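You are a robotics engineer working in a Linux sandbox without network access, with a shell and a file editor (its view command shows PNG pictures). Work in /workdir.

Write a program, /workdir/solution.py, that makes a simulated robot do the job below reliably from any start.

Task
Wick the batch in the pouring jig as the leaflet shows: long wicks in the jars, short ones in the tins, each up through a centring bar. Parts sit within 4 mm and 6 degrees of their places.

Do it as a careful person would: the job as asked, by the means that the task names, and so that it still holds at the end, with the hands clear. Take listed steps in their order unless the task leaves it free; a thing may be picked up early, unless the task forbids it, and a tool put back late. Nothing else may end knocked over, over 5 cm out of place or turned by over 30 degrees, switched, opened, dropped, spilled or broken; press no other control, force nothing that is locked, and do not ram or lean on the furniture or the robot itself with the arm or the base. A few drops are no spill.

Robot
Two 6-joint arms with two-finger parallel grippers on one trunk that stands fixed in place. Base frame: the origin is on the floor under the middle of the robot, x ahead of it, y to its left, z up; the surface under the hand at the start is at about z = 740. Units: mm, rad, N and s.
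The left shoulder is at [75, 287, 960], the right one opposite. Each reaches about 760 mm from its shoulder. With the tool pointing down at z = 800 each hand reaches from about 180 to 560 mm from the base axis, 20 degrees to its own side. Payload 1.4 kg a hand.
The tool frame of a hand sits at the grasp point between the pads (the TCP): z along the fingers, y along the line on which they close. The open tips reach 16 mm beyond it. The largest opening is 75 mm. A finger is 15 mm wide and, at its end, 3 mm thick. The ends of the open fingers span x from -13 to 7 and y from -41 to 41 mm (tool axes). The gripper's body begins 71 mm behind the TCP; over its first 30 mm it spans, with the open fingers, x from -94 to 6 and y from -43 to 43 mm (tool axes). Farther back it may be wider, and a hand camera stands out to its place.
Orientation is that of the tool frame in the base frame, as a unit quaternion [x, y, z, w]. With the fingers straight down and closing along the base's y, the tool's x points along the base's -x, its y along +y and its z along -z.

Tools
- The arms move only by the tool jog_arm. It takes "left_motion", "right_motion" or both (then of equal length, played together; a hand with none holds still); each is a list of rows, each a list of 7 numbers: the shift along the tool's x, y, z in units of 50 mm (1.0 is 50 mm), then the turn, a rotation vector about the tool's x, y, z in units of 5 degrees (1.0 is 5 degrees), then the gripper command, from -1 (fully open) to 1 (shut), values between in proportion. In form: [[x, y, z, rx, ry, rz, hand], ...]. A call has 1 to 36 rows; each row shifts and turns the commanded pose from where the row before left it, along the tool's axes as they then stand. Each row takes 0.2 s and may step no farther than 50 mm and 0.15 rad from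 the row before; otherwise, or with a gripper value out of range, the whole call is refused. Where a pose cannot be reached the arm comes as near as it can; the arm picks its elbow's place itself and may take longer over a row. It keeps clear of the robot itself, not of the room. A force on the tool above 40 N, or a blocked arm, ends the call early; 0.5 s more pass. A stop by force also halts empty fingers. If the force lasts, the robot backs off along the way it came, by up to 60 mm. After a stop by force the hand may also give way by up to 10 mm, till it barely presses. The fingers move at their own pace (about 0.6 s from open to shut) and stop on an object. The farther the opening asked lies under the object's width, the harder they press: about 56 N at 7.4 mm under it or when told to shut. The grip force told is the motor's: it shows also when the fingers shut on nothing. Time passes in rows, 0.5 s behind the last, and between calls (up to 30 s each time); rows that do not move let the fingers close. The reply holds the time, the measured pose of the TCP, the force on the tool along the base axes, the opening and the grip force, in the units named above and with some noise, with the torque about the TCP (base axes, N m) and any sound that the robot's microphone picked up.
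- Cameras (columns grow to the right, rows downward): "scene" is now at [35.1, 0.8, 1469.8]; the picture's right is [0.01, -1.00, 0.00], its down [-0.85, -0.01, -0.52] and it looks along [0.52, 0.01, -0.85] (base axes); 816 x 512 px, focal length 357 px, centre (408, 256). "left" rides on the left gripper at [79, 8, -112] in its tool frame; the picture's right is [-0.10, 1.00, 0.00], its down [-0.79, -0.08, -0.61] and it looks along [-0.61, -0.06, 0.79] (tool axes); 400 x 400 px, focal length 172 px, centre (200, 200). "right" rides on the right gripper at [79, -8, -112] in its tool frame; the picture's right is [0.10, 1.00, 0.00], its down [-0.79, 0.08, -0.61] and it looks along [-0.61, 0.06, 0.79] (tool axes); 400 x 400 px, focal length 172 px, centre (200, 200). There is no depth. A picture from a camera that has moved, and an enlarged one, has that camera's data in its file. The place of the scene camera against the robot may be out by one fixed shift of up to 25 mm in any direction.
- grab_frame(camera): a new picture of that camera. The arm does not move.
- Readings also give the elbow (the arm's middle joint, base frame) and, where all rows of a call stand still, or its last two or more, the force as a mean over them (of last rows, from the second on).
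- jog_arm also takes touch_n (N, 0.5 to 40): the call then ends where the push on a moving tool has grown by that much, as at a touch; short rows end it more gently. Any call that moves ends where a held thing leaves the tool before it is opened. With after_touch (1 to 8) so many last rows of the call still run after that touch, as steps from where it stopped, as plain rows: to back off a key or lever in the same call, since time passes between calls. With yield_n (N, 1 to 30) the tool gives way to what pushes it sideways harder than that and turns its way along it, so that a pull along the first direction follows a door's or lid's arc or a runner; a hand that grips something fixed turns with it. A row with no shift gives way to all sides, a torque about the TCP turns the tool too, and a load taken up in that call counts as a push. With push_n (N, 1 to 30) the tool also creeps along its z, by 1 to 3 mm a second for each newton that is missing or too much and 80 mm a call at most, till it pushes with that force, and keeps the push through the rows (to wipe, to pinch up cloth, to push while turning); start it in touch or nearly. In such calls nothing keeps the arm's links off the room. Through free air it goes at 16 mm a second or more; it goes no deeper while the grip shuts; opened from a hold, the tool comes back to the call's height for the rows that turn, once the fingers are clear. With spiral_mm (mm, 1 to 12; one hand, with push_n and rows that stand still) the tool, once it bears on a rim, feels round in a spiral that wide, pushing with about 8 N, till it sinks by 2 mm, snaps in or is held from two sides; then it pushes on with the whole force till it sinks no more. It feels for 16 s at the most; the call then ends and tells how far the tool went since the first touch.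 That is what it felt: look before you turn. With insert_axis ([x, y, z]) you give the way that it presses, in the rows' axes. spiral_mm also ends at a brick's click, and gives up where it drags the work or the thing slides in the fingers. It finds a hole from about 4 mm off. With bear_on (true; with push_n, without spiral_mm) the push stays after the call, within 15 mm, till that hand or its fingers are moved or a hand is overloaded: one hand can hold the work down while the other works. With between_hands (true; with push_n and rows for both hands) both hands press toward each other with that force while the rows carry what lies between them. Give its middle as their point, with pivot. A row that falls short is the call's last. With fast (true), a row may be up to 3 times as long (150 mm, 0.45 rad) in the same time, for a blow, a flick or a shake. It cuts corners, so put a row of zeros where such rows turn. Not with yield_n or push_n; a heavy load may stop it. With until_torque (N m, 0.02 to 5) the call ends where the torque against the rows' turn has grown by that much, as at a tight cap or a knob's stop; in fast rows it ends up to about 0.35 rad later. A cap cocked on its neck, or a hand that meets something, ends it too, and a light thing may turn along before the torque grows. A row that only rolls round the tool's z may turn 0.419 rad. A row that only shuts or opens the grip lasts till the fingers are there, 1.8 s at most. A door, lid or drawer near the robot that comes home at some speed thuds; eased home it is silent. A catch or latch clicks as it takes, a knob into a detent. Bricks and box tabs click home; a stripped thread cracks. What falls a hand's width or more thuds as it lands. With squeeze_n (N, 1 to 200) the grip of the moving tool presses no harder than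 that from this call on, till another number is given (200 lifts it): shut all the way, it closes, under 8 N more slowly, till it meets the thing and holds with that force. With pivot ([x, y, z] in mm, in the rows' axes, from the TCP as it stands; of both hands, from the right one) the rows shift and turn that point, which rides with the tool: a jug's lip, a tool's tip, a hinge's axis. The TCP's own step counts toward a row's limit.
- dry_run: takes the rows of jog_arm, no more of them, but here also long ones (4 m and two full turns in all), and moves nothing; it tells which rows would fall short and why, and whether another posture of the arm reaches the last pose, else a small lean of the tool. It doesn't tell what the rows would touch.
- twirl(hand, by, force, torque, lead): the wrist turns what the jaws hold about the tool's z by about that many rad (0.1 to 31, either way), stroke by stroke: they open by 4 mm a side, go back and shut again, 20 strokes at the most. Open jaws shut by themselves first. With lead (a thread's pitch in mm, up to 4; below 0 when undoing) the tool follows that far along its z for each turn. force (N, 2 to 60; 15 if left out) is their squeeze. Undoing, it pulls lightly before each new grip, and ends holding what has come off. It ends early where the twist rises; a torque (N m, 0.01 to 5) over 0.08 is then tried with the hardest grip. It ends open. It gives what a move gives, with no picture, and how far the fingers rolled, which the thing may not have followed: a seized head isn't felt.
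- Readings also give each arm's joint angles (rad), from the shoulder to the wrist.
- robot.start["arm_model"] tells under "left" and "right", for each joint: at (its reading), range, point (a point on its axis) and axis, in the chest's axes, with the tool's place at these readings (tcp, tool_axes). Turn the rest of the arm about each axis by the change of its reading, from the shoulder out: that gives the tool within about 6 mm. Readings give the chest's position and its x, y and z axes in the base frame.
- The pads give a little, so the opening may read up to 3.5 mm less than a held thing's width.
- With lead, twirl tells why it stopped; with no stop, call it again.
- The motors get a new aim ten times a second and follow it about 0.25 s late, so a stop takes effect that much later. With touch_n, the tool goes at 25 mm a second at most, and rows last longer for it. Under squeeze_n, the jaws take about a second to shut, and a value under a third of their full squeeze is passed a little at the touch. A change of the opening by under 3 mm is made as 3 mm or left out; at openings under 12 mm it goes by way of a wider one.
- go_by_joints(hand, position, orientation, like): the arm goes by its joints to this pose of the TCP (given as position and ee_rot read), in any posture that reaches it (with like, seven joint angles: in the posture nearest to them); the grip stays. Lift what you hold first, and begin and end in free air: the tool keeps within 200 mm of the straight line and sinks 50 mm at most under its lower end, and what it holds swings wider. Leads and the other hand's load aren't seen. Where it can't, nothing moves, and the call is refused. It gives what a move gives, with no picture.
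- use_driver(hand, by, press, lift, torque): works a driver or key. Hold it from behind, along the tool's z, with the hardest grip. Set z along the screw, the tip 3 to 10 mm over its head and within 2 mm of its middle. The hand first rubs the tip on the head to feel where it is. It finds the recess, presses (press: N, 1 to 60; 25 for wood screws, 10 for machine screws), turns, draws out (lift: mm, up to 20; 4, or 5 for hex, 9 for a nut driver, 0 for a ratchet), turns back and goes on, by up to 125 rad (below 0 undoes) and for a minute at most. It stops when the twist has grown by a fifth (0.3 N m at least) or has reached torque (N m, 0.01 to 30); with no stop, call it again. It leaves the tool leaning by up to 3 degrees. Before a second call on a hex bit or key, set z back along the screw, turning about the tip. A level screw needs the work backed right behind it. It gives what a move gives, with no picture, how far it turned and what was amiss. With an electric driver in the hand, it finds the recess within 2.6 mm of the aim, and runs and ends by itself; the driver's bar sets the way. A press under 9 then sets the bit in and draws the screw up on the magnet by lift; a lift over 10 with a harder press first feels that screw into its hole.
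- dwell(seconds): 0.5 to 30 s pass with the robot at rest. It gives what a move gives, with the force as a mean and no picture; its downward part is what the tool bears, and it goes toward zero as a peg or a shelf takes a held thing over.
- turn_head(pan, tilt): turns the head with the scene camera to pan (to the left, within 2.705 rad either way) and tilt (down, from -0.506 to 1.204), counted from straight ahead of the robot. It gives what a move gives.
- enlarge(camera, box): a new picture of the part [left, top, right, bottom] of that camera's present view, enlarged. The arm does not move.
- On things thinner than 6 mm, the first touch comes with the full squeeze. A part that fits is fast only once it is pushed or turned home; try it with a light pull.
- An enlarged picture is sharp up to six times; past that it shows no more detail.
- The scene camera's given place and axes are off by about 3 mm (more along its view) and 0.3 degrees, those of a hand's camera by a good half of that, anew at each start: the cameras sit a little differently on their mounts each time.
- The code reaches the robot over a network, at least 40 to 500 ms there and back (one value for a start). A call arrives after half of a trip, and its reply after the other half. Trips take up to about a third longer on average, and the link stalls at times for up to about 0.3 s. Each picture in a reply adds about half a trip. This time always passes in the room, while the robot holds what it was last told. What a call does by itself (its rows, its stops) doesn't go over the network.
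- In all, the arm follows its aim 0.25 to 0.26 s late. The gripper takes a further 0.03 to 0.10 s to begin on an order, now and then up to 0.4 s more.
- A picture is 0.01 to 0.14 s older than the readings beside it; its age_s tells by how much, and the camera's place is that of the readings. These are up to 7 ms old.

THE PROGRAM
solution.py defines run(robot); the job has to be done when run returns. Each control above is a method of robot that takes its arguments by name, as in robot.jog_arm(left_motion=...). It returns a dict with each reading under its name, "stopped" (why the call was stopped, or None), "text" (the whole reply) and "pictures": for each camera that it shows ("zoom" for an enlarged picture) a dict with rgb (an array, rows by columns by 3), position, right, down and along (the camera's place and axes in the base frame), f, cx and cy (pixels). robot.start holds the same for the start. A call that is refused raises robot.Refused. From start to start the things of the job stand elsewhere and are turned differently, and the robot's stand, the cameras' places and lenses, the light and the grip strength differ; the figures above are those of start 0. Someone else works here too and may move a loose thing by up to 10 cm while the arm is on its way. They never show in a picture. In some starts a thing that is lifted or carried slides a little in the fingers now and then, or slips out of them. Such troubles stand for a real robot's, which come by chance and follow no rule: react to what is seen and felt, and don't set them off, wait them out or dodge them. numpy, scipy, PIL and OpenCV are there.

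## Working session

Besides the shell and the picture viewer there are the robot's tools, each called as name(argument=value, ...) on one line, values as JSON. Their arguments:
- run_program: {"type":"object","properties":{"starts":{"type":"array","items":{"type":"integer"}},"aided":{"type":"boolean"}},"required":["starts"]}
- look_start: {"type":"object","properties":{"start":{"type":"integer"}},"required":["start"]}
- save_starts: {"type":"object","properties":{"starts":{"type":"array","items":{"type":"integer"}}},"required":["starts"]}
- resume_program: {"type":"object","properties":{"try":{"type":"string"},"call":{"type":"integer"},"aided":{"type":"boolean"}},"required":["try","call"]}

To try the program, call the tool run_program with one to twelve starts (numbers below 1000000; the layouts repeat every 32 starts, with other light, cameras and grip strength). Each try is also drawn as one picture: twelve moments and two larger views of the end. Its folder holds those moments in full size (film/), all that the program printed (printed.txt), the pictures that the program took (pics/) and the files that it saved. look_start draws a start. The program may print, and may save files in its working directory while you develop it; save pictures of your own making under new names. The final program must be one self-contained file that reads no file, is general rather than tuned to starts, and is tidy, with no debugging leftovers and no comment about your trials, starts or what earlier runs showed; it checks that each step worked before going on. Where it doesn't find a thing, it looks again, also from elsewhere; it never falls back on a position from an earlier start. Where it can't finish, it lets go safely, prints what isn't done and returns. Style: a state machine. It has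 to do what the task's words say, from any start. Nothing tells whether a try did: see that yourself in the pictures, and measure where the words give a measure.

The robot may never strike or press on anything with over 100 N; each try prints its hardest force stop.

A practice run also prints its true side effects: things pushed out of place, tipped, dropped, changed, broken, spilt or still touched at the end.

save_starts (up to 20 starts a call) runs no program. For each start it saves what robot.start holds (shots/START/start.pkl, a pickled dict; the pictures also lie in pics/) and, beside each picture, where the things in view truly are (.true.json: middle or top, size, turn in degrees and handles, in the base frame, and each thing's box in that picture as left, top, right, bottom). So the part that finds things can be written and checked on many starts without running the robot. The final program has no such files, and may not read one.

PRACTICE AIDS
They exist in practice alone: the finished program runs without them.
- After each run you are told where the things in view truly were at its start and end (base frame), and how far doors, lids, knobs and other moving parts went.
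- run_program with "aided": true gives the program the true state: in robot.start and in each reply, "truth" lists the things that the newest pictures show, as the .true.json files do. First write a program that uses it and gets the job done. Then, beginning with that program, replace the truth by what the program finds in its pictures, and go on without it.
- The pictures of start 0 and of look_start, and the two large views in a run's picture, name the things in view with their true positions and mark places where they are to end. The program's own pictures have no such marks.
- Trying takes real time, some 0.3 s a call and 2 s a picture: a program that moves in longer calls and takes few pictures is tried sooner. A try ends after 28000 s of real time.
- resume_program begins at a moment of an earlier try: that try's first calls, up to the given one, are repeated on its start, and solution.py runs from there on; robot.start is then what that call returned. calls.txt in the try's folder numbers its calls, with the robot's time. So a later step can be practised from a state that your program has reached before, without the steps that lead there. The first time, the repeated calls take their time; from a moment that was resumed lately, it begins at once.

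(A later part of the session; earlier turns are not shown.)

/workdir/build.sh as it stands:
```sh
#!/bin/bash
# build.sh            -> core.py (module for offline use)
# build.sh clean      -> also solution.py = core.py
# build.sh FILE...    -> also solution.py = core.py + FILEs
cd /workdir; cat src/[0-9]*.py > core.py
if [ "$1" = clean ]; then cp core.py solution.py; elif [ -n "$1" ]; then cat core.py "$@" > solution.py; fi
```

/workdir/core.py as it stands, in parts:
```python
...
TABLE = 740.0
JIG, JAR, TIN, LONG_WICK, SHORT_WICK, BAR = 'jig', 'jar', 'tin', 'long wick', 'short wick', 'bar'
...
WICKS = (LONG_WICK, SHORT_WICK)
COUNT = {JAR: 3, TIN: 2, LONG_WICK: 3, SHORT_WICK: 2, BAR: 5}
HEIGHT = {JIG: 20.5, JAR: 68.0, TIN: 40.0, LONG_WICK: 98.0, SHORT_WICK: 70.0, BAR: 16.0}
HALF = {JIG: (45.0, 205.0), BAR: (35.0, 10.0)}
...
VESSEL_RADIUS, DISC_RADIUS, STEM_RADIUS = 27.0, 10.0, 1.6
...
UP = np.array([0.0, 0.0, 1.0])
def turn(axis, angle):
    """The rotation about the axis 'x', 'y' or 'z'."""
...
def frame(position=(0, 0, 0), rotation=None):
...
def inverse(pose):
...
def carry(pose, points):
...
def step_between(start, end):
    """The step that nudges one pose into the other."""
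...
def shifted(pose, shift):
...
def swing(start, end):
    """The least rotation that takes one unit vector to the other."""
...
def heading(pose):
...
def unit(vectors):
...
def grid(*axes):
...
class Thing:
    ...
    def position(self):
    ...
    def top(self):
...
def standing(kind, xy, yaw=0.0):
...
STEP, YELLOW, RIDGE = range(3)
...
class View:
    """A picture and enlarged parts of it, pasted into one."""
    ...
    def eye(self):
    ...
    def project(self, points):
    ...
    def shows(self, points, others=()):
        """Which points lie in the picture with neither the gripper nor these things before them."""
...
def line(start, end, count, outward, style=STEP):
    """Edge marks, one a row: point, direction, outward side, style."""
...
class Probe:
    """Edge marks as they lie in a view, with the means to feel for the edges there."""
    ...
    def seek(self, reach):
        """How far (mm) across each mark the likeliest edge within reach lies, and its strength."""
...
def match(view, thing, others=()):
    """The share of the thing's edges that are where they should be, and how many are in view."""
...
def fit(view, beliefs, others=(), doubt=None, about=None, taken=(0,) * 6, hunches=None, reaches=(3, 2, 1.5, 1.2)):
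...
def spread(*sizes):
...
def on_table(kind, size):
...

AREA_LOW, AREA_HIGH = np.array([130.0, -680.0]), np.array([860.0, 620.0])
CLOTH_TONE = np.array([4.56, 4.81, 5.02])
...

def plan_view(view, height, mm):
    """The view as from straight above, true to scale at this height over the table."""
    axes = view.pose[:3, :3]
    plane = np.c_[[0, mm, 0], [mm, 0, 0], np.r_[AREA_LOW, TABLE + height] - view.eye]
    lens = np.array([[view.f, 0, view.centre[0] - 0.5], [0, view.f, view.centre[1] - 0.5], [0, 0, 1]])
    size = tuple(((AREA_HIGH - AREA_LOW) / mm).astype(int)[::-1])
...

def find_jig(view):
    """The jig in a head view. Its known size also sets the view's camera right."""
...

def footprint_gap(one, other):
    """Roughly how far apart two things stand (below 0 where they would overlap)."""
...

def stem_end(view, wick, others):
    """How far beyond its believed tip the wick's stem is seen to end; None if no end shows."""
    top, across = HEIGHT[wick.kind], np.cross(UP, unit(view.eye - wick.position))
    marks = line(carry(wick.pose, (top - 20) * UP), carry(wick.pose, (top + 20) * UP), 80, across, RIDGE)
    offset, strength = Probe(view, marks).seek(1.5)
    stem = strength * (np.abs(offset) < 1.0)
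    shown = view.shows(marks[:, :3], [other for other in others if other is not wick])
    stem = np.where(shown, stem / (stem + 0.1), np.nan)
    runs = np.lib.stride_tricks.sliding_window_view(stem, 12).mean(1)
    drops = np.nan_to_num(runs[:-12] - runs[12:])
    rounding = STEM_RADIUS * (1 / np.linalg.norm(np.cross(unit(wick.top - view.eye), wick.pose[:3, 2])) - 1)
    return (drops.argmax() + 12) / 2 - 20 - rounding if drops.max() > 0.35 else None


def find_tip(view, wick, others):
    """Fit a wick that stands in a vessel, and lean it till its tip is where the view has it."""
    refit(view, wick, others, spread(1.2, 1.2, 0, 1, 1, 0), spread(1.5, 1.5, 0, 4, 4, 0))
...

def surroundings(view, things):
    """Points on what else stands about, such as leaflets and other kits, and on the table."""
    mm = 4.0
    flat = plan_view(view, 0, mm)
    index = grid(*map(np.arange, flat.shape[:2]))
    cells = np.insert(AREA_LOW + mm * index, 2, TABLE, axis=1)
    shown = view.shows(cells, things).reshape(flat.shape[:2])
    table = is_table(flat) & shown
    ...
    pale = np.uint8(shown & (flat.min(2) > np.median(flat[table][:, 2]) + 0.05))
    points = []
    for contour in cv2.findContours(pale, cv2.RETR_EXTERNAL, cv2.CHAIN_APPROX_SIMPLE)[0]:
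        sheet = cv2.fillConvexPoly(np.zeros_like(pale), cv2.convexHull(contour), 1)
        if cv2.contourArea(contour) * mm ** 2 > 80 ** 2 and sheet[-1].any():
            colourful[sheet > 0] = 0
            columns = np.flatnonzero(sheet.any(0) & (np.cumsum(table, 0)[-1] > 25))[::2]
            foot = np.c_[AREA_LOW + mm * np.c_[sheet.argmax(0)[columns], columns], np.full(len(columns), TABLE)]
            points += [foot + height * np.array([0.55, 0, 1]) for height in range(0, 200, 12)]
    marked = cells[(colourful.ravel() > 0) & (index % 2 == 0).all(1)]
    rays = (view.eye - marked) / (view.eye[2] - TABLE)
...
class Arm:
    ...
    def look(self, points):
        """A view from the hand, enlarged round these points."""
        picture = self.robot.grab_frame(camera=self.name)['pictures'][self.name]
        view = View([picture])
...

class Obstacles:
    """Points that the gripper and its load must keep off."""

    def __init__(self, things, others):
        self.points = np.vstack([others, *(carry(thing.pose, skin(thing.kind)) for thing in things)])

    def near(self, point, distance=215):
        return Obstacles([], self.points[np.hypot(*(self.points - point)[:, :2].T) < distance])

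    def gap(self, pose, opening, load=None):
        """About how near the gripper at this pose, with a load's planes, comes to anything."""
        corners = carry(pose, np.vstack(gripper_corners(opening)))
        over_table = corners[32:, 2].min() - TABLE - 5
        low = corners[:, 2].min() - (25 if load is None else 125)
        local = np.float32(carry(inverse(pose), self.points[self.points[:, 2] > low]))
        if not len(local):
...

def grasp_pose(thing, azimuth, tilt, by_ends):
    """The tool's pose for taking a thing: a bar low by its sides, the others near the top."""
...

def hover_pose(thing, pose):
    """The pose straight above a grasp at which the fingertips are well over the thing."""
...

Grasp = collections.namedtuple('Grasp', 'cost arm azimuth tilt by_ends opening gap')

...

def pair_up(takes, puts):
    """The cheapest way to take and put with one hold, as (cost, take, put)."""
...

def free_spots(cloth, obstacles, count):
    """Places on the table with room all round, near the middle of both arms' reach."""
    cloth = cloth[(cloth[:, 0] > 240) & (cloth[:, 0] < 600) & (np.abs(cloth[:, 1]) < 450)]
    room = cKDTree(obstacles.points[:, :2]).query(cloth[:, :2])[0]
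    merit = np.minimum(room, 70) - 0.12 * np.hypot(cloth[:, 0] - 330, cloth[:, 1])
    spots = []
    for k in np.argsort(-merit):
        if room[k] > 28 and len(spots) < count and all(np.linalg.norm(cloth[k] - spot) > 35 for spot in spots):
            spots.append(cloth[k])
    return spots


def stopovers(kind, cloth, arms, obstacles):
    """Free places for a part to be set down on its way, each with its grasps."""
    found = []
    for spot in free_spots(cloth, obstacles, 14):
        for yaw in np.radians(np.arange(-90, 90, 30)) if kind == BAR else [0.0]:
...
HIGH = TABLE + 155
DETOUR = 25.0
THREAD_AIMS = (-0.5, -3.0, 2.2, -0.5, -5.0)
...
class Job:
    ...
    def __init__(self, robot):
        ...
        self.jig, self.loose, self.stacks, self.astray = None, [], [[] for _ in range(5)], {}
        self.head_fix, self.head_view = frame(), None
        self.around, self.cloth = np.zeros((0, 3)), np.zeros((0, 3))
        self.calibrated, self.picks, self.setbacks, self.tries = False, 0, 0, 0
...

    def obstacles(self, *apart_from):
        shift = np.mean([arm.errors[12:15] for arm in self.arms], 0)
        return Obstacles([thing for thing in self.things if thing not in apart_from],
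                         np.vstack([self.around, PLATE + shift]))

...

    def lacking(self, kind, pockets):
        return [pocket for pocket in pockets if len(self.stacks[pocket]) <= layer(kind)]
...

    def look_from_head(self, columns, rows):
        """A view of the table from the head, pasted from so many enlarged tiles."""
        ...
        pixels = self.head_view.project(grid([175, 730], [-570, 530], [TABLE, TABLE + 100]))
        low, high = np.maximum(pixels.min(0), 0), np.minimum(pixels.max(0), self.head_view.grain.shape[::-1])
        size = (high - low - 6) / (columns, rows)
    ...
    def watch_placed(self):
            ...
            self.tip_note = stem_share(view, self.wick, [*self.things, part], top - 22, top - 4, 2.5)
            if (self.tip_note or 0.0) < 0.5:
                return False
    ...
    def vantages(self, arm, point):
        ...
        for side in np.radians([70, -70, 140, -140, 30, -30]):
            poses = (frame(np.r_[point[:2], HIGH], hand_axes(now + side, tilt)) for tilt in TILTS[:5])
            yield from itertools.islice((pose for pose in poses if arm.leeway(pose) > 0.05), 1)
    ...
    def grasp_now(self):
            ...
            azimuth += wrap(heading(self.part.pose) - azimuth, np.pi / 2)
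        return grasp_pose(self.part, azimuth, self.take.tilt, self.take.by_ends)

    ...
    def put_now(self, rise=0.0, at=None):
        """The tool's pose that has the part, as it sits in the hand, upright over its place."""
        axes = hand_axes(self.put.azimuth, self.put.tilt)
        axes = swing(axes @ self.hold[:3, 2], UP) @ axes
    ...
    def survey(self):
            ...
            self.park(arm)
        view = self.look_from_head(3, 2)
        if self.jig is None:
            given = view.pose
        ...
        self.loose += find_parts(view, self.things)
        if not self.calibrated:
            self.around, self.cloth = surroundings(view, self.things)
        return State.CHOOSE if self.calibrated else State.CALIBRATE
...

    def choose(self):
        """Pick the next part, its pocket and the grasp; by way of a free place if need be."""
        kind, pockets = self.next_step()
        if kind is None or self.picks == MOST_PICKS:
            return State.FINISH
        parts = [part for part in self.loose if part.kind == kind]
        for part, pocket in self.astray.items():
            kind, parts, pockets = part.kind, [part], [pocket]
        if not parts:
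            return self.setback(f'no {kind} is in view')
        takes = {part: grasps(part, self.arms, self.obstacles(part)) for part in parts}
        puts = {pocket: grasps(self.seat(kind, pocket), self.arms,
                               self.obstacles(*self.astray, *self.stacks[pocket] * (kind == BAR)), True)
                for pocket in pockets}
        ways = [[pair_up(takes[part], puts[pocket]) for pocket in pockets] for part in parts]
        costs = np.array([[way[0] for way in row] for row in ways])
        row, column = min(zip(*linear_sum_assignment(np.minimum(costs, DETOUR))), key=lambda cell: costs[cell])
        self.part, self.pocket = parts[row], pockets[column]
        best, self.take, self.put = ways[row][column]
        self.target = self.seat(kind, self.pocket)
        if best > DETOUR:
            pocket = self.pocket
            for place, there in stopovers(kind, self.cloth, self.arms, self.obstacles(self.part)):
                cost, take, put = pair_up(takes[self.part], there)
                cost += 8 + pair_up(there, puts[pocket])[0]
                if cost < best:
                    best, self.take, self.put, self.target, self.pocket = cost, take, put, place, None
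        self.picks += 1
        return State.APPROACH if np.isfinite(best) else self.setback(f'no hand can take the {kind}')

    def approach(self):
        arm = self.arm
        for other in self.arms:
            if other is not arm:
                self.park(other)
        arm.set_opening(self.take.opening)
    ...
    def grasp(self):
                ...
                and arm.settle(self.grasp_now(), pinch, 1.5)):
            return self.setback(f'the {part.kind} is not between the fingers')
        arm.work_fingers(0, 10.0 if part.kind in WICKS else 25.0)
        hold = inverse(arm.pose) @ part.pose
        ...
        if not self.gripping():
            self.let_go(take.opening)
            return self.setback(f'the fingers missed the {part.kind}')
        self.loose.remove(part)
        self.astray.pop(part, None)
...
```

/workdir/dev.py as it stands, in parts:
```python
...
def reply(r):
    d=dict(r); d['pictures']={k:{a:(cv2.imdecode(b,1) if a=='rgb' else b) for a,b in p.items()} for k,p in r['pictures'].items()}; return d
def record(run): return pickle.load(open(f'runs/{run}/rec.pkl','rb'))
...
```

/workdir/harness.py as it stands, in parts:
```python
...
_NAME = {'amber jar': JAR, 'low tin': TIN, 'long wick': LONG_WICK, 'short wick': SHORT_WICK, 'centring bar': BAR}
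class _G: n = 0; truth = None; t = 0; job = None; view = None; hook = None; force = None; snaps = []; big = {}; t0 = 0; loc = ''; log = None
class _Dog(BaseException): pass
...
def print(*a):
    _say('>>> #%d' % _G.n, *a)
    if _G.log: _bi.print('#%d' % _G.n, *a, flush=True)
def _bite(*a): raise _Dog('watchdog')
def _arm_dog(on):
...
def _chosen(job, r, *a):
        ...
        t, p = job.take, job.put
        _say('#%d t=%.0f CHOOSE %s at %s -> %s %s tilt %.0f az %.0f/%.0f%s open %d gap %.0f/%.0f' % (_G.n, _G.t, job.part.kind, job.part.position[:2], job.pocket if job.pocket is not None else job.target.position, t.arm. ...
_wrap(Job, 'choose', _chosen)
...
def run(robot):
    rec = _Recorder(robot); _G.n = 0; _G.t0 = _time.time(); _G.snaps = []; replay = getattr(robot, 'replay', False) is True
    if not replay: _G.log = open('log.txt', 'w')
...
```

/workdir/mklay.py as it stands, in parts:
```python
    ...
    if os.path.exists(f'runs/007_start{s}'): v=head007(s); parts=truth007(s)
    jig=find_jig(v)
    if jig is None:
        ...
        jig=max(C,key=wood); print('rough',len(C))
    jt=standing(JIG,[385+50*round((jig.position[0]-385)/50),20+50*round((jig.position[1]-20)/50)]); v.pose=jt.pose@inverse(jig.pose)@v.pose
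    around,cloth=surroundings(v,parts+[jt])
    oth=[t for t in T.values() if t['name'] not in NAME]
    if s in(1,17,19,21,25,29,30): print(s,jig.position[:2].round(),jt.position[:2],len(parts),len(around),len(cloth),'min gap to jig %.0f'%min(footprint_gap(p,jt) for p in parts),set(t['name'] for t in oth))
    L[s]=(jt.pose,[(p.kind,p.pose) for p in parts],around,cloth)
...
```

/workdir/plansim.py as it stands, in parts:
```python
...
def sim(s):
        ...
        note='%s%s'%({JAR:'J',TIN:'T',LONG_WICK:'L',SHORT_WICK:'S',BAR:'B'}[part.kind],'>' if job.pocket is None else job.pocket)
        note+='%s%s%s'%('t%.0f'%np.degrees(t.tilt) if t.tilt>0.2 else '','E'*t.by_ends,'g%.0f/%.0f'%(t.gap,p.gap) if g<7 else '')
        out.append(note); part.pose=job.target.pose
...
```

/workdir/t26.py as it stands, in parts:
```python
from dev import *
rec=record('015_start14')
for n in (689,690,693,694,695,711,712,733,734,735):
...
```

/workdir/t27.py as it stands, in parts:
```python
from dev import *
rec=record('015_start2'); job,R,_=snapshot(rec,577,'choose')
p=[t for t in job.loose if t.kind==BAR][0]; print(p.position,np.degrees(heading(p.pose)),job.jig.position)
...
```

View /workdir/runs/018_start17/pics/000_scene.png

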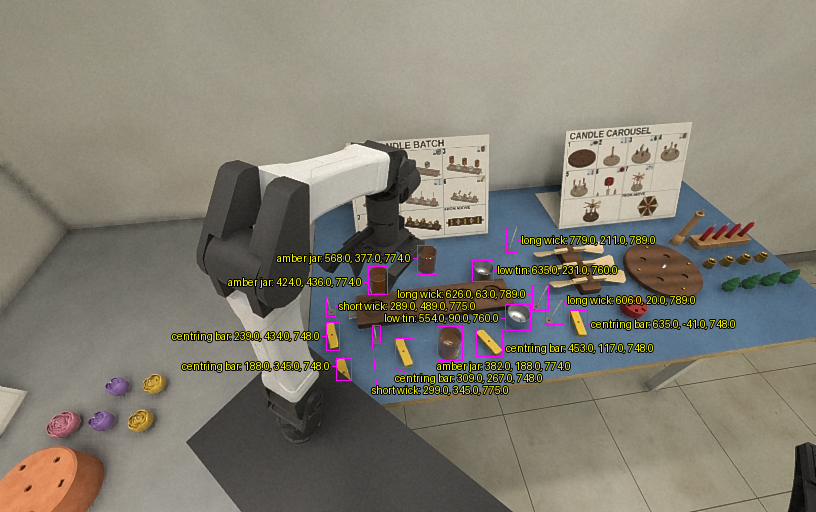

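```bash
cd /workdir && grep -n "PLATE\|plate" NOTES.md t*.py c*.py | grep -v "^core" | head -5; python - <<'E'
from dev import *
# hand pictures that show the plate
ims=[]
for run in ('015_start2','015_start14'):
    rec=record(run); k=0
    for n,(nm,kw,r) in enumerate(rec[1],1):
        if nm=='grab_frame' and kw['camera']!='scene':
            p=reply(r)['pictures'][kw['camera']]; v=View([p])
            P=grid([163],np.arange(-400,401,20),[820]); sh=v.shows(P).sum()
            if sh>4 and v.eye[0]>230 and k<4 and n%3==0:
                im=cv2.resize(p['rgb'],(400,400)); k+=1
                for z,c in ((790,(255,0,0)),(850,(0,255,0))):
                    P=grid([163],np.arange(-400,401,10),[z])
                    for u in v.project(P[v.shows(P)]): cv2.circle(im,(int(u[0]),int(u[1])),1,c,-1)
                ims.append(label(im,f'{n} {v.eye.round()}'))
print(len(ims)); save('v/m.png',ims,4)
E
```

```text
t8.py:10:    other=np.vstack([around,PLATE]);loose=list(F);stacks=[[] for _ in range(5)];out=[]
c7.py:4:print('plate corners start3');
8
```

View /workdir/v/m.png

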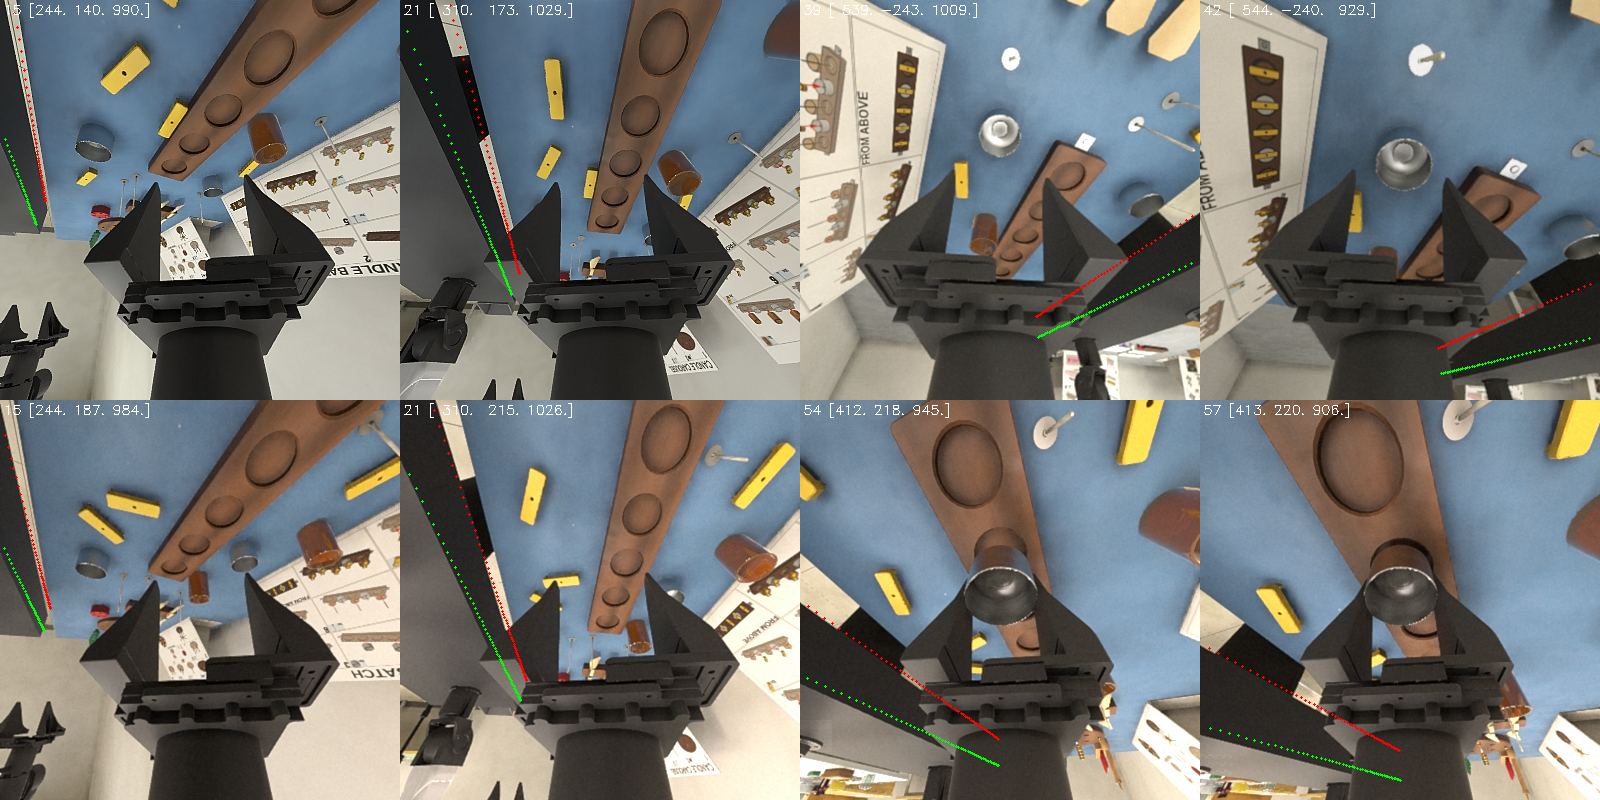

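```bash
cd /workdir && export OMP_NUM_THREADS=1 && cat > e2.py <<'E'
from ed import *
sub(F,"np.array([130.0, -680.0]), np.array([860.0, 620.0])","np.array([120.0, -680.0]), np.array([900.0, 680.0])")
between(F,"def find_jig(view):","def footprint_gap",'''def guess_jig(view):
    """Roughly where the jig is, by its wood and its shape; None if nothing is like it."""
    flat = plan_view(view, HEIGHT[JIG], 3.0)
    wood = (warmth(flat) > 0.2) & ~is_yellow(flat)
    for xy, yaw in oblongs(wood, HALF[JIG], np.radians(np.arange(-90, 90, 2)), 3.0, 0.4, 1):
        return standing(JIG, xy, yaw)
    return None


def find_jig(view):
    """The jig in a head view. Its known size also sets the view's camera right."""
    jig, given = guess_jig(view), view.pose
    if jig is None:
        return None
    rises = np.arange(-30, 31, 3)[:, None] * unit(jig.top - view.eye)
    catch(view, jig, [], np.vstack([level_steps(JIG, 9) + np.r_[rise, 0, 0, 0] for rise in rises]), blur=2.0)
    view.pose = shifted(given, (TABLE - jig.position[2]) * UP)
    jig.pose[2, 3] = TABLE
    fit(view, {jig: on_table(JIG, 20)}, doubt=spread(0, 0, 10, 0.25, 0.25, 0.25), reaches=(5, 3, 2, 1.5, 1.2, 1.2))
    return jig if match(view, jig)[0] > 0.5 else None


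''')
sub(F,'''def plan_view(view, height, mm):
    """The view as from straight above, true to scale at this height over the table."""
    axes = view.pose[:3, :3]
    plane = np.c_[[0, mm, 0], [mm, 0, 0], np.r_[AREA_LOW, TABLE + height] - view.eye]
''','''def plan_view(view, height, mm, yaw=0.0):
    """The view as from straight above, true to scale at this height over the table."""
    axes = view.pose[:3, :3]
    plane = turn('z', yaw) @ np.c_[[0, mm, 0], [mm, 0, 0], np.r_[AREA_LOW, TABLE + height]] - np.outer(view.eye, UP)
''')
sub(F,'''def surroundings(view, things):
    """Points on what else stands about, such as leaflets and other kits, and on the table."""
    mm = 4.0
    flat = plan_view(view, 0, mm)
    index = grid(*map(np.arange, flat.shape[:2]))
    cells = np.insert(AREA_LOW + mm * index, 2, TABLE, axis=1)
''','''def surroundings(view, things, yaw):
    """Points on what else stands about, such as leaflets and other kits, and on the table, turned by yaw."""
    mm = 4.0
    flat = plan_view(view, 0, mm, yaw)
    index = grid(*map(np.arange, flat.shape[:2]))
    cells = np.insert(AREA_LOW + mm * index, 2, TABLE, axis=1) @ turn('z', yaw).T
''')
sub(F,'''            foot = np.c_[AREA_LOW + mm * np.c_[sheet.argmax(0)[columns], columns], np.full(len(columns), TABLE)]
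            points += [foot + height * np.array([0.55, 0, 1]) for height in range(0, 200, 12)]
''','''            foot = cells.reshape(flat.shape)[sheet.argmax(0)[columns], columns]
            points += [foot + height * turn('z', yaw) @ [0.55, 0, 1] for height in range(0, 200, 12)]
''')
# planner
between(P,"TILTS = ","PLATE =","TILTS = np.radians([-24, -12, 0, 8, 16, 24, 32, 38, 44, 50, 56, 64])\n")
between(P,"def grasp_pose(","def hover_pose",'''Style = collections.namedtuple('Style', 'tilt by_ends slide')
Grasp = collections.namedtuple('Grasp', 'cost arm azimuth style opening gap')


def grasp_pose(thing, azimuth, style):
    """The tool's pose for taking a thing: a bar low by its sides or ends, the others near the top."""
    axes = hand_axes(azimuth, style.tilt)
    if thing.kind == BAR:
        rise = 2.5 + 8 * np.cos(style.tilt) + 7.5 * abs(np.sin(style.tilt))
        point = rise * UP - 8 * axes[:, 2] + (style.slide - 3.0 * style.by_ends) * turn('z', azimuth)[:, 0]
    else:
        point = (HEIGHT[thing.kind] - (13 if thing.kind == JAR else 10)) * UP
    return frame(thing.position, swing(UP, thing.pose[:3, 2])) @ frame(point, axes)


''')
between(P,"Grasp = collections.namedtuple('Grasp', 'cost arm azimuth tilt","def pair_up",'''def holds(thing, seated):
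    """The styles in which the thing may be held, each with what speaks against it and its azimuths."""
    for tilt in TILTS:
        cost = (tilt / (0.22 if seated and thing.kind in WICKS else 0.3 if tilt < 0 else 0.45)) ** 2
        if thing.kind != BAR:
            yield Style(tilt, False, 0), cost, np.radians(np.arange(-180, 180, 15))
            continue
        along = heading(thing.pose) + np.array([0, np.pi])
        yield Style(tilt, True, 0), cost + 6, along + np.pi / 2
        for slide in (0,) if seated else (0, -22, 22):
            yield Style(tilt, False, slide), cost + abs(slide) / 22, along


def grasps(thing, arms, obstacles, seated=False):
    """The best grasp of the thing for each arm and style."""
    obstacles, best = obstacles.near(thing.position), {}
    for arm, (style, drawback, azimuths) in itertools.product(arms, holds(thing, seated)):
        free, key, choices = [], (arm.name, style), openings(thing.kind, style.by_ends)
        for azimuth in azimuths:
            pose = grasp_pose(thing, azimuth, style)
            room = arm.leeway(pose)
            room = room if room < 0.05 else min(room, arm.leeway(hover_pose(thing, pose)) + 0.015)
            if room >= 0.05:
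                cost = drawback + (max(0.25 - room, 0) / 0.1) ** 2 - 0.1 * room + 8 * obstacles.failures(pose)
                free.append((cost, azimuth, pose))
        for cost, azimuth, pose in sorted(free, key=lambda entry: entry[0]):
            for rank, opening in enumerate(choices[-1:] if seated and thing.kind == BAR else choices):
                if key in best and best[key].cost <= cost + 1.5 * rank:
                    break
                gap = obstacles.gap(pose, opening)
                total = cost + 1.5 * rank + (max(13 - gap, 0) / 3.5) ** 2 + (max(6 - gap, 0) / 1.2) ** 2
                if gap >= LEAST_GAP and (key not in best or total < best[key].cost):
                    best[key] = Grasp(total, arm, azimuth, style, opening, gap)
    return best


def least_cost(found):
    return min((grasp.cost for grasp in found.values()), default=np.inf)


''')
between(P,"class Obstacles:","    def gap(",'''class Obstacles:
    """Points that the gripper and its load must keep off, and poses of it that have failed."""

    def __init__(self, things, others, failed=()):
        self.points = np.vstack([others, *(carry(thing.pose, skin(thing.kind)) for thing in things)])
        self.failed = failed

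    def near(self, point, distance=215):
        return Obstacles([], self.points[np.hypot(*(self.points - point)[:, :2].T) < distance], self.failed)

    def failures(self, pose):
        steps = (step_between(failed, pose) for failed in self.failed)
        return sum(np.linalg.norm(step[:3]) < 15 and np.linalg.norm(step[3:]) < 0.35 for step in steps)

''')
between(P,"def free_spots(","def stopovers",'''def free_spots(cloth, obstacles, count):
    """Places on the table with room all round, best near the middle of both arms' reach."""
    cloth = cloth[(cloth[:, 0] > 240) & (np.hypot(cloth[:, 0] - 60, np.abs(cloth[:, 1]) - 300) < 560)]
    room = cKDTree(obstacles.points[:, :2]).query(cloth[:, :2])[0]
    merit = np.minimum(room, 70) - 0.12 * np.hypot(cloth[:, 0] - 330, cloth[:, 1])
    spots = []
    for k in np.argsort(-merit):
        if room[k] > 28 and len(spots) < count and all(np.linalg.norm(cloth[k] - spot) > 45 for spot in spots):
            spots.append(cloth[k])
    return spots


''')
sub(P,"free_spots(cloth, obstacles, 14)","free_spots(cloth, obstacles, 16)")
# job
sub(J,"self.take.by_ends","self.take.style.by_ends",0); sub(J,"take.by_ends","take.style.by_ends",0)
sub(J,"azimuth, self.take.tilt, self.take.style.by_ends)","azimuth, self.take.style)")
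sub(J,"self.put.tilt","self.put.style.tilt",0)
sub(J,"key = (self.arm.name, self.take.tilt, self.take.style.by_ends)","key = (self.arm.name, self.take.style)")
sub(J,"for tilt in TILTS[:5])","for tilt in np.radians([0, 12, 24, 36]))")
sub(J,"np.vstack([self.around, PLATE + shift]))","np.vstack([self.around, PLATE + shift]), self.failed)")
sub(J,"    def obstacles(self, *apart_from):","    def obstacles(self, *apart_from, also=()):")
sub(J,"[thing for thing in self.things if thing not in apart_from],","[thing for thing in [*self.things, *also] if thing not in apart_from],")
sub(J,"        self.head_fix, self.head_view = frame(), None\n","        self.head_fix, self.head_view, self.failed = frame(), None, []\n")
sub(J,"DETOUR = 25.0","DETOUR = 6.0")
between(J,"    def choose(self):","    def approach(self):",'''    def choose(self):
        """Pick the next part, its pocket and the grasp; by way of a free place if that is safer."""
        kind, pockets = self.next_step()
        if kind is None or self.picks == MOST_PICKS:
            return State.FINISH
        parts = [part for part in self.loose if part.kind == kind]
        for part in itertools.islice(self.cornered(), 1):
            parts = [part]
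        for part, pocket in self.astray.items():
            kind, parts, pockets = part.kind, [part], [pocket]
        if not parts:
            return self.setback(f'no {kind} is in view')
        takes = {part: grasps(part, self.arms, self.obstacles(part)) for part in parts}
        puts = {pocket: grasps(self.seat(kind, pocket), self.arms,
                               self.obstacles(*self.astray, *self.stacks[pocket] * (kind == BAR)), True)
                for pocket in pockets if parts[0].kind == kind}
        best, self.part, self.pocket = np.inf, parts[0], None
        if puts:
            ways = [[pair_up(takes[part], puts[pocket]) for pocket in pockets] for part in parts]
            costs = np.array([[way[0] for way in row] for row in ways])
            row, column = min(zip(*linear_sum_assignment(np.minimum(costs, 30))), key=lambda cell: costs[cell])
            self.part, self.pocket, self.target = parts[row], pockets[column], self.seat(kind, pockets[column])
            best, self.take, self.put = ways[row][column]
        onward = puts.get(self.pocket)
        if best > DETOUR + least_cost(takes[self.part]) + (least_cost(onward) if onward else 0):
            later = self.obstacles(self.part, also=[] if onward else self.seats(self.part.kind))
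            for place, there in stopovers(self.part.kind, self.cloth, self.arms, later):
                cost, take, put = pair_up(takes[self.part], there)
                cost += DETOUR + (pair_up(there, onward)[0] if onward else least_cost(there))
                if cost < best:
                    best, self.take, self.put, self.target, self.pocket = cost, take, put, place, None
        self.picks += 1
        return State.APPROACH if np.isfinite(best) else self.setback(f'no hand can take the {self.part.kind}')

''')
sub(J,"    def lacking(self, kind, pockets):",'''    def seats(self, last):
        """All parts as they should end, up to those of this kind."""
        return [self.seat(kind, pocket) for kind, pockets in STEPS for pocket in pockets if layer(kind) <= layer(last)]

    def cornered(self):
        """The loose parts that are much easier to take now than when the jig has been filled."""
        for part in self.loose:
            if part not in self.astray and footprint_gap(part, self.jig) < 100:
                sooner = [other for other in self.loose if layer(other.kind) < layer(part.kind)]
                later = least_cost(grasps(part, self.arms, self.obstacles(part, *sooner, also=self.seats(part.kind))))
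                if later > 2 * DETOUR and later > least_cost(grasps(part, self.arms, self.obstacles(part))) + 1.5 * DETOUR:
                    yield part

    def lacking(self, kind, pockets):''')
sub(J,"surroundings(view, self.things)","surroundings(view, self.things, heading(self.jig.pose))")
sub(H,"np.degrees(t.tilt)","np.degrees(t.style.tilt)"); sub(H,"' ENDS' * t.by_ends","' ENDS' * t.style.by_ends + ' SLIDE' * (t.style.slide != 0)")
sub('plansim.py',"np.degrees(t.tilt) if t.tilt>0.2 else '','E'*t.by_ends","np.degrees(t.style.tilt) if abs(t.style.tilt)>0.2 else '','E'*t.style.by_ends+'s'*(t.style.slide!=0)")
sub('mklay.py',"    jt=standing(JIG,[385+50*round((jig.position[0]-385)/50),20+50*round((jig.position[1]-20)/50)]); v.pose","    jt=jig if s==17 else standing(JIG,[435,-80]) if s==19 else standing(JIG,[385+50*round((jig.position[0]-385)/50),20+50*round((jig.position[1]-20)/50)]); v.pose")
sub('mklay.py',"surroundings(v,parts+[jt])","surroundings(v,parts+[jt],heading(jt.pose))")
sub('mklay.py',"jig=find_jig(v)","p0=v.pose; jig=find_jig(v); v.pose=v.pose if jig else p0")
sub('mklay.py',"print(s,jig.position[:2].round(),","print(s,jig.position[:2].round(),np.degrees(heading(jig.pose)).round(),")
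E
python e2.py && ./build.sh && python mklay.py && time python plansim.py
```

```text
1 [422. -21.] -0.0 [435. -30.] 15 1881 1179 min gap to jig 5 {'rotor vane'}
17 [467. 292.] 45.0 [467.33 292.18] 15 2550 1336 min gap to jig -1 {'leaflet'}
19 [ 442. -118.] -0.0 [435. -80.] 15 2695 858 min gap to jig 12 {'rotor vane'}
21 [ 431. -118.] -0.0 [ 435. -130.] 15 2232 1143 min gap to jig 8 {'rotor vane', 'rotor hub'}
25 [436. -41.] -0.0 [435. -30.] 15 1984 982 min gap to jig 7 {'rotor vane'}
29 [380. -21.] 0.0 [385. -30.] 15 2059 1029 min gap to jig 12 {'rotor vane'}
30 [439.  62.] 0.0 [435.  70.] 15 2783 902 min gap to jig 7 {'rotor vane'}
 0 J>t44 T3g10/6 T1t44g14/6 J4 J0 J2t24 S1 S>t38 S3 L4 L0t-12 L2t24 B1 B3t24 B0t24 B4t38 B2t32E | 21s max 6
 1 T3g13/6 T1t24g18/5 J0 J4 J2t-12 S1 S3t24 L4 L2 L>t16 L0 B3 B1 B2t24 B4 B0t44E | 23s max 6
 2 B>t24Eg2/17 T1g13/6 T3g27/6 J0 J2 J4t24 S3 S1t24 L4 L2 L> L0 B1t16 B3 B0 B4 B2t44 | 21s max 5
 3 T1t32g21/6 T3t32g25/6 J0 J2 J4t16 S3 S1 L4 L0t24 L>t16 L2 B1 B3 B2 B4t32 B0t44E | 23s max 6
 4 T3g40/6 T1g15/6 J0 J2 J4t24 S1 S3 L4 L2 L0 B1t16 B3t16 B0g5/38 B2g4/38 B4g4/38 | 24s max 6
 5 T3t-12g13/5 T1t32g12/6 J0 J2 J4t16 S3 S1t24 L0 L4 L2t-12 B1 B3 B0t16 B2t24 B4t24 | 16s max 2
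 6 T3t32g15/6 T1t24g14/5 J2 J0 J4 S1 S3 L4 L2t24 L0t24 B1 B3 B0t16 B2t24 B4t38 | 12s max 2
 7 T3g21/6 T1g16/6 J2 J0 J4t24 S3 S1 L4 L2 L> L0 B1 B3 B0 B4 B2 | 15s max 2
 8 B>t24 T3g13/6 T1t24g24/5 J2 J0 J4t32 S1 S3 L4 L0 L2t-12 B1 B3 B4 B2t24 B0 | 19s max 5
 9 T3g15/6 T1g14/6 J4 J0 J2t16 S1 S3t32 L4 L2 L0t-12 B1 B3 B4t-12 B0t32 B2Eg5/39 | 15s max 2
10 T1g17/6 T3t24g46/5 J2 J0 J4 S1 S3 L4 L0 L2t24 B3 B1t24 B4 B0t-12 B2g4/38 | 13s max 2
11 T3t32g15/6 T1t32g20/6 J0 J2 J4t24 S3 S1 L4 L0 L2t-12 B1 B3 B4 B0t-12 B2g7/38 | 16s max 2
12 T1g16/6 T3t32g16/6 J0 J4 J2t32 S1 S>t24 S3 L4 L2 L0t-12 B3 B1 B4 B2 B0t32 | 15s max 2
13 T3g16/6 T1t32g14/6 J0 J4t-12 J2t24 S1 S3t24 L4 L2t-12 L0t-12 B1 B3 B0 B2t16 B4 | 14s max 2
14 T1g12/6 T3g11/6 J0 J4 J2t24 S1 S3 L4 L2 L> L0 B1 B3 B0t-12 B2g5/38 B>s B4 | 23s max 6
15 T3t32g14/6 T1t44g13/6 J0 J2t24 J4t38 S1 S3t32 L4 L2t24 L> L0 B1 B3t16 B4 B2t16 B>s B0 | 21s max 6
16 T3g15/6 T1g24/6 J4 J2t-12 J0t24 S3 S1 L4 L2 L0t-12 B3 B1 B0t-12 B4t16g6/38 B2t32E | 19s max 5
17 T3t32g12/6 T1t-12g12/6 J0 J2 J4t24 S1 S3 L>t44 L0 L>t44 L2 !!Setback: no hand can take the long wick | 13s max 2
18 T1t16g21/5 T3g11/5 J0 J4t24 J2t32 S1 S> S3 L2 L4 L0t24 B3 B1 B0t24 B2t24 B4t16 | 15s max 2
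19 T3g21/6 T1t16g10/5 J4t24 J0t24 J2t32 S1 S> S3 L4 L2 L0t-12 B3 B1 B0 B4t16g3/38 !!Setback: no hand can take the bar | 20s max 6
20 T1g13/6 T3t32g9/6 J2 J4 J0t-12 S1 S3t-12 L2 L4 L0t24 B1 B3t-12 B0t-12 B2t24 B>t-24 B4 | 17s max 6
21 T3g14/6 T1t-12g16/6 J0 J4t24 J2t32 S3 S1 L4 L2 L0t-12 B3 B1 B4t16 B2t24g7/38 B0t32E | 18s max 6
22 T1t32g17/6 T3t24g9/5 J0 J2t24 J4t32 S3 S1 L4 L2t-12 L> L0 B1 B3 B0 B4 B2t32 | 16s max 2
23 T3t44g13/6 T1t44g8/6 J0 J2t32 J4t32 S3 S1t-12 L2t-12 L4t-12 L> L0 B1 B3t16 B0t16 B4t24 B2t24 | 16s max 3
24 B>t38 T3t24g15/5 T1t32g12/6 J0 J2 J4t24 S1 S3t24 L4 L> L0 L>t38 L2 B1 B3 B0 B4t16 B2t38g7/38 | 21s max 5
25 T3g13/6 T1t32g18/6 J0 J2 J4t44 S1 S> S3 L4 L2 L>t24 L0 B3 B1 B4 B0t16 B2t50 | 24s max 6
26 T3g14/6 T1g15/6 J0 J2 J4t32 S1 S3t-12 L4 L2 L> L0 B1 B3t24 B4t-12 B0t-12 B>sg5/32 B2 | 21s max 6
27 T3g14/6 T1t24g14/5 J4 J0 J2t-12 S1 S3t24 L4 L2 !!Setback: no long wick is in view | 10s max 2
28 T3g15/6 T1t16g9/5 J4 J2t-12 J0t32 S3 S1 L4 L2 L0t-12 B1 B3t-12 B4t-12 B0t-12 B2g5/38 | 14s max 2
29 T1g16/6 T3t-12g21/6 J2 J0 J4t24 S1 S3t-12 L4 L2 L0t24 B1 B3 B0 B2t24g7/38 B>t-12s B4 | 17s max 5
30 T3t24g13/5 T1t32g13/6 J0 J2t24 J4t24 S1 S3 L4 L2t-12 L> L0 B1 B3 B4 B0 B2 | 14s max 2
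31 T1g15/6 T3g10/6 J4 J0t16 J2t32 S1 S3t24 L4 L2 L> L0 B1 B3 B0 B2 B4 | 14s max 2
real	4m47.376s
user	9m21.245s
sys	0m0.234s
```

```bash
cd /workdir && export OMP_NUM_THREADS=1 OPENBLAS_NUM_THREADS=1
cat > t30.py <<'E'
from plansim import *
PN=['tipA','tipB','finA','finB','body','wrist','beam','cam']
def why(job,part,g):
    pose=grasp_pose(part,g.azimuth,g.style); out=[]
    for name,P in [(t.kind,carry(t.pose,skin(t.kind))) for t in job.things if t is not part]+[('around',job.around),('plate',PLATE)]:
        T=gripper_table(g.opening); d=(T[...,:3]@np.float32(carry(inverse(pose),P)).T+T[...,3:]).max(1).min(1)
        if d.min()<g.gap+2: out.append('%s-%s %.1f'%(PN[d.argmin()],name,d.min()))
    return out
def sim2(s):
    job=make(s); core.print=lambda *a: None; o=[]
    while job.choose() is State.APPROACH:
        t,part=job.take,job.part
        if t.gap<6: o.append((part.kind,part.position[:2].round(),round(np.degrees(heading(part.pose))),t.arm.name,round(np.degrees(t.azimuth)),round(np.degrees(t.style.tilt)),t.style[1:],why(job,part,t)))
        part.pose=job.target.pose
        if job.pocket is not None: job.loose.remove(part); job.stack.append(part)
    return s,job.jig.position[:2],o,[(p.kind,p.position[:2].round()) for p in job.loose]
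if __name__=='__main__':
    import multiprocessing as mp
    for r in mp.Pool(2).imap(sim2,map(int,sys.argv[1:])):
        print(r[0],r[1],'left over',r[3])
        for o in r[2]: print('    ',*o)
E
python t30.py 2 4 10 14 17 19 26 28
python - <<'E'
from plansim import *
job=make(17); w=[p for p in job.loose if p.position[0]>750][0]
for t in (44,50,56,64,72,80,88):
    print(t,max((round(job.arms[0].leeway(grasp_pose(w,a,Style(np.radians(t),False,0))),3),round(np.degrees(a))) for a in np.radians(np.arange(-60,61,5))))
E
```

```text
2 [385.  20.] left over []
     bar [329. -41.] -90 left 0 24 (True, 0) ['tipA-jig 2.1', 'cam-plate 4.0']
4 [385.  20.] left over []
     bar [240. 151.] 20 left 20 0 (False, 0) ['cam-plate 4.9']
     bar [237.  98.] -7 left -7 0 (False, 0) ['cam-plate 4.5']
     bar [251. -58.] -28 right -28 0 (False, 0) ['finB-bar 4.0', 'cam-plate 4.3']
10 [385. 120.] left over []
     bar [254.  67.] 10 left 10 0 (False, 0) ['finA-bar 4.0', 'cam-plate 4.6']
14 [385.  70.] left over []
     bar [242. -60.] -31 left -31 0 (False, 0) ['cam-plate 4.8']
17 [467.33 292.18] left over [('bar', array([188., 345.])), ('bar', array([239., 434.])), ('bar', array([309., 267.])), ('bar', array([453., 117.])), ('long wick', array([779., 211.])), ('bar', array([635., -41.]))]
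19 [435. -80.] left over [('bar', array([313., 120.]))]
     bar [ 581. -196.] -159 right 21 16 (False, 0) ['cam-long wick 3.1', 'tipB-around 4.8']
26 [385.  20.] left over []
     bar [ 240. -156.] 34 right 34 0 (False, -22) ['cam-plate 4.7']
28 [385. -80.] left over []
     bar [236.  30.] 159 right 339 0 (False, 0) ['cam-plate 4.7']
44 (-1.0, 60)
50 (-1.0, 60)
56 (-1.0, 60)
64 (np.float64(0.024), -5)
72 (np.float64(0.164), -5)
80 (np.float64(0.256), -5)
88 (np.float64(0.296), -5)
```

```bash
cd /workdir && export OMP_NUM_THREADS=1 OPENBLAS_NUM_THREADS=1 && cat > e3.py <<'E'
from ed import *
sub(P,"56, 64])","56, 64, 72])")
between(J,"    def look_from_head(self, columns, rows):","        low, high = ",'''    def turn_head(self, pan):
        self.robot.turn_head(pan=float(pan), tilt=1.0)
        self.head_view = View([self.robot.grab_frame(camera='scene')['pictures']['scene']])
        self.head_view.tone -= colour_cast(self.head_view)

    def seek_jig(self):
        """Look round for the jig and face it squarely. Gives the view that shows it, if any."""
        for pan in (0.0, 0.7, -0.7):
            self.turn_head(pan)
            guess = guess_jig(self.head_view)
            if guess is not None:
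                self.turn_head(heading(guess.pose))
                view = self.look_from_head(guess)
                given, self.jig = view.pose, find_jig(view)
                if self.jig is not None:
                    self.head_fix = view.pose @ inverse(given)
                    return view
        return None

    def look_from_head(self, jig, columns=3, rows=2):
        """A view of the table round the jig from the head, pasted from enlarged tiles."""
        pixels = self.head_view.project(carry(jig.pose, grid([-260, 310], [-520, 500], [0, 100])))
''')
between(J,"        view = self.look_from_head(3, 2)\n        if self.jig is None:","        if not self.calibrated:",'''        view = self.seek_jig() if self.jig is None else self.look_from_head(self.jig)
        if view is None:
            return self.setback('the jig is not in view')
        self.loose = list(self.astray)
        for part in find_parts(view, self.things):
            self.loose += [part] * (self.missing(part.kind) > 0)
''')
sub(J,"        self.look_from_head(3, 2)\n","        self.look_from_head(self.jig)\n")
sub(J,"    def lacking(self, kind, pockets):",'''    def missing(self, kind):
        return COUNT[kind] - sum(thing.kind == kind for thing in self.things)

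    def lacking(self, kind, pockets):''')
sub(J,"""            return self.setback(f'the {part.kind} is not between the fingers')
""","""            self.failed.append(self.grasp_now())
            return self.setback(f'the {part.kind} is not between the fingers')
""")
sub(J,"""            self.let_go(take.opening)
            return self.setback(f'the fingers missed""","""            self.let_go(take.opening)
            self.failed.append(self.grasp_now())
            return self.setback(f'the fingers missed""")
sub(F,"and sheet[-1].any():","and sheet[:, :-1][shown[1:].any(1).argmin() - 2 if False else last:].any():") if False else None
sub(F,"    points = []\n    for contour","    points, far_edge = [], np.flatnonzero(shown.any(1))[-1] - 3\n    for contour")
sub(F,"sheet[-1].any()","sheet[far_edge:].any()")
# stem end: nothing like a stem beyond it
between(F,"def stem_end(","def find_tip(",'''def stem_end(view, wick, others):
    """How far beyond its believed tip the wick's stem is seen to end; None if no end shows."""
    top, across = HEIGHT[wick.kind], np.cross(UP, unit(view.eye - wick.position))
    marks = line(carry(wick.pose, (top - 24) * UP), carry(wick.pose, (top + 24) * UP), 96, across, RIDGE)
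    offset, strength = Probe(view, marks).seek(1.5)
    stem = strength * (np.abs(offset) < 1.0)
    shown = view.shows(marks[:, :3], [other for other in others if other is not wick])
    stem = np.where(shown, stem / (stem + 0.1), np.nan)
    runs = np.lib.stride_tricks.sliding_window_view(stem, 12).mean(1)
    drops = np.nan_to_num(runs[:-12] - runs[12:])
    end = drops.argmax() + 12
    rounding = STEM_RADIUS * (1 / np.linalg.norm(np.cross(unit(wick.top - view.eye), wick.pose[:3, 2])) - 1)
    return end / 2 - 24 - rounding if drops.max() > 0.35 and np.nanmean(stem[end:]) < 0.25 else None


''')
sub(J,"(self.tip_note or 0.0) < 0.5","(self.tip_note or 0.0) < 0.75")
sub(H,"        if _G.log: _bi.print('#%d' % _G.n, *a, flush=True)","X") if False else None
sub(H,"    if _G.log: _bi.print('#%d' % _G.n, *a, flush=True)\n","    s = ' '.join(map(str, a)); _G.said[s[:14]] += 1\n    if _G.log and _G.said[s[:14]] <= (1 if s.startswith('Not done') else 5): _bi.print('#%d' % _G.n, s[-400:], flush=True)\n")
sub(H,"class _G: n = 0;","class _G: said = collections.Counter(); n = 0;")
sub(H,"_G.snaps = []; replay","_G.snaps = []; _G.said.clear(); replay")
E
python e3.py && ./build.sh harness.py && cat > t22.py <<'E'
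# survey views of runs with the found things: RUN[:n]
from dev import *
ims=[]
for a in sys.argv[1:]:
    run,n=(a+':0').split(':')[:2]; rec=record(run); n=int(n)
    def tiles(n):
        while not (rec[1][n][0]=='enlarge' and rec[1][n][1]['camera']=='scene'): n+=1
        return View([reply(l[2])['pictures']['zoom'] for l in rec[1][n:n+6]])
    v=tiles(0); g=v.pose; v.tone-=colour_cast(v); jig=find_jig(v); fix=v.pose@inverse(g); known=[jig]
    if n:
        job,R,_=snapshot(rec,n,'survey'); v=tiles(R.n); v.pose=fix@v.pose; v.tone-=colour_cast(v); known=[jig]+sum(job.stacks,[])
    t0=time.time(); F=find_parts(v,known); ar,cl=surroundings(v,F+known,heading(jig.pose))
    print(a,dict(collections.Counter(t.kind for t in F)),colour_cast(tiles(0)),len(ar),ar[:,2].max(),'%.1fs'%(time.time()-t0))
    im=overlay(v,F+known)
    for u in v.project(ar[::3]): cv2.circle(im,(int(u[0]),int(u[1])),2,(255,0,0),-1)
    ims.append(cv2.resize(im,None,fx=800/im.shape[1],fy=800/im.shape[1],interpolation=cv2.INTER_AREA))
save('v/m.png',ims,2)
E
python t22.py 015_start48 015_start13 015_start2 015_start14 015_start12 015_start47
```

```text
015_start48 {'tin': 2, 'jar': 3, 'bar': 5, 'short wick': 2, 'long wick': 3} [ 0.21  0.09 -0.01] 2361 932.0 1.8s
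015_start13 {'tin': 2, 'jar': 4, 'bar': 5, 'long wick': 3, 'short wick': 2} [-0.09 -0.16 -0.19] 3894 932.0 2.0s
015_start2 {'jar': 3, 'tin': 2, 'bar': 5, 'short wick': 2, 'long wick': 3} [0.08 0.05 0.01] 3562 932.0 1.8s
015_start14 {'jar': 3, 'tin': 2, 'bar': 5, 'short wick': 2, 'long wick': 3} [0.34 0.31 0.26] 3542 932.0 1.9s
015_start12 {'jar': 3, 'tin': 2, 'bar': 5, 'short wick': 2, 'long wick': 3} [0.03 0.04 0.05] 2643 932.0 2.0s
015_start47 {'jar': 3, 'tin': 2, 'bar': 5, 'short wick': 2, 'long wick': 3} [0.05 0.04 0.02] 3729 932.0 2.0s
```

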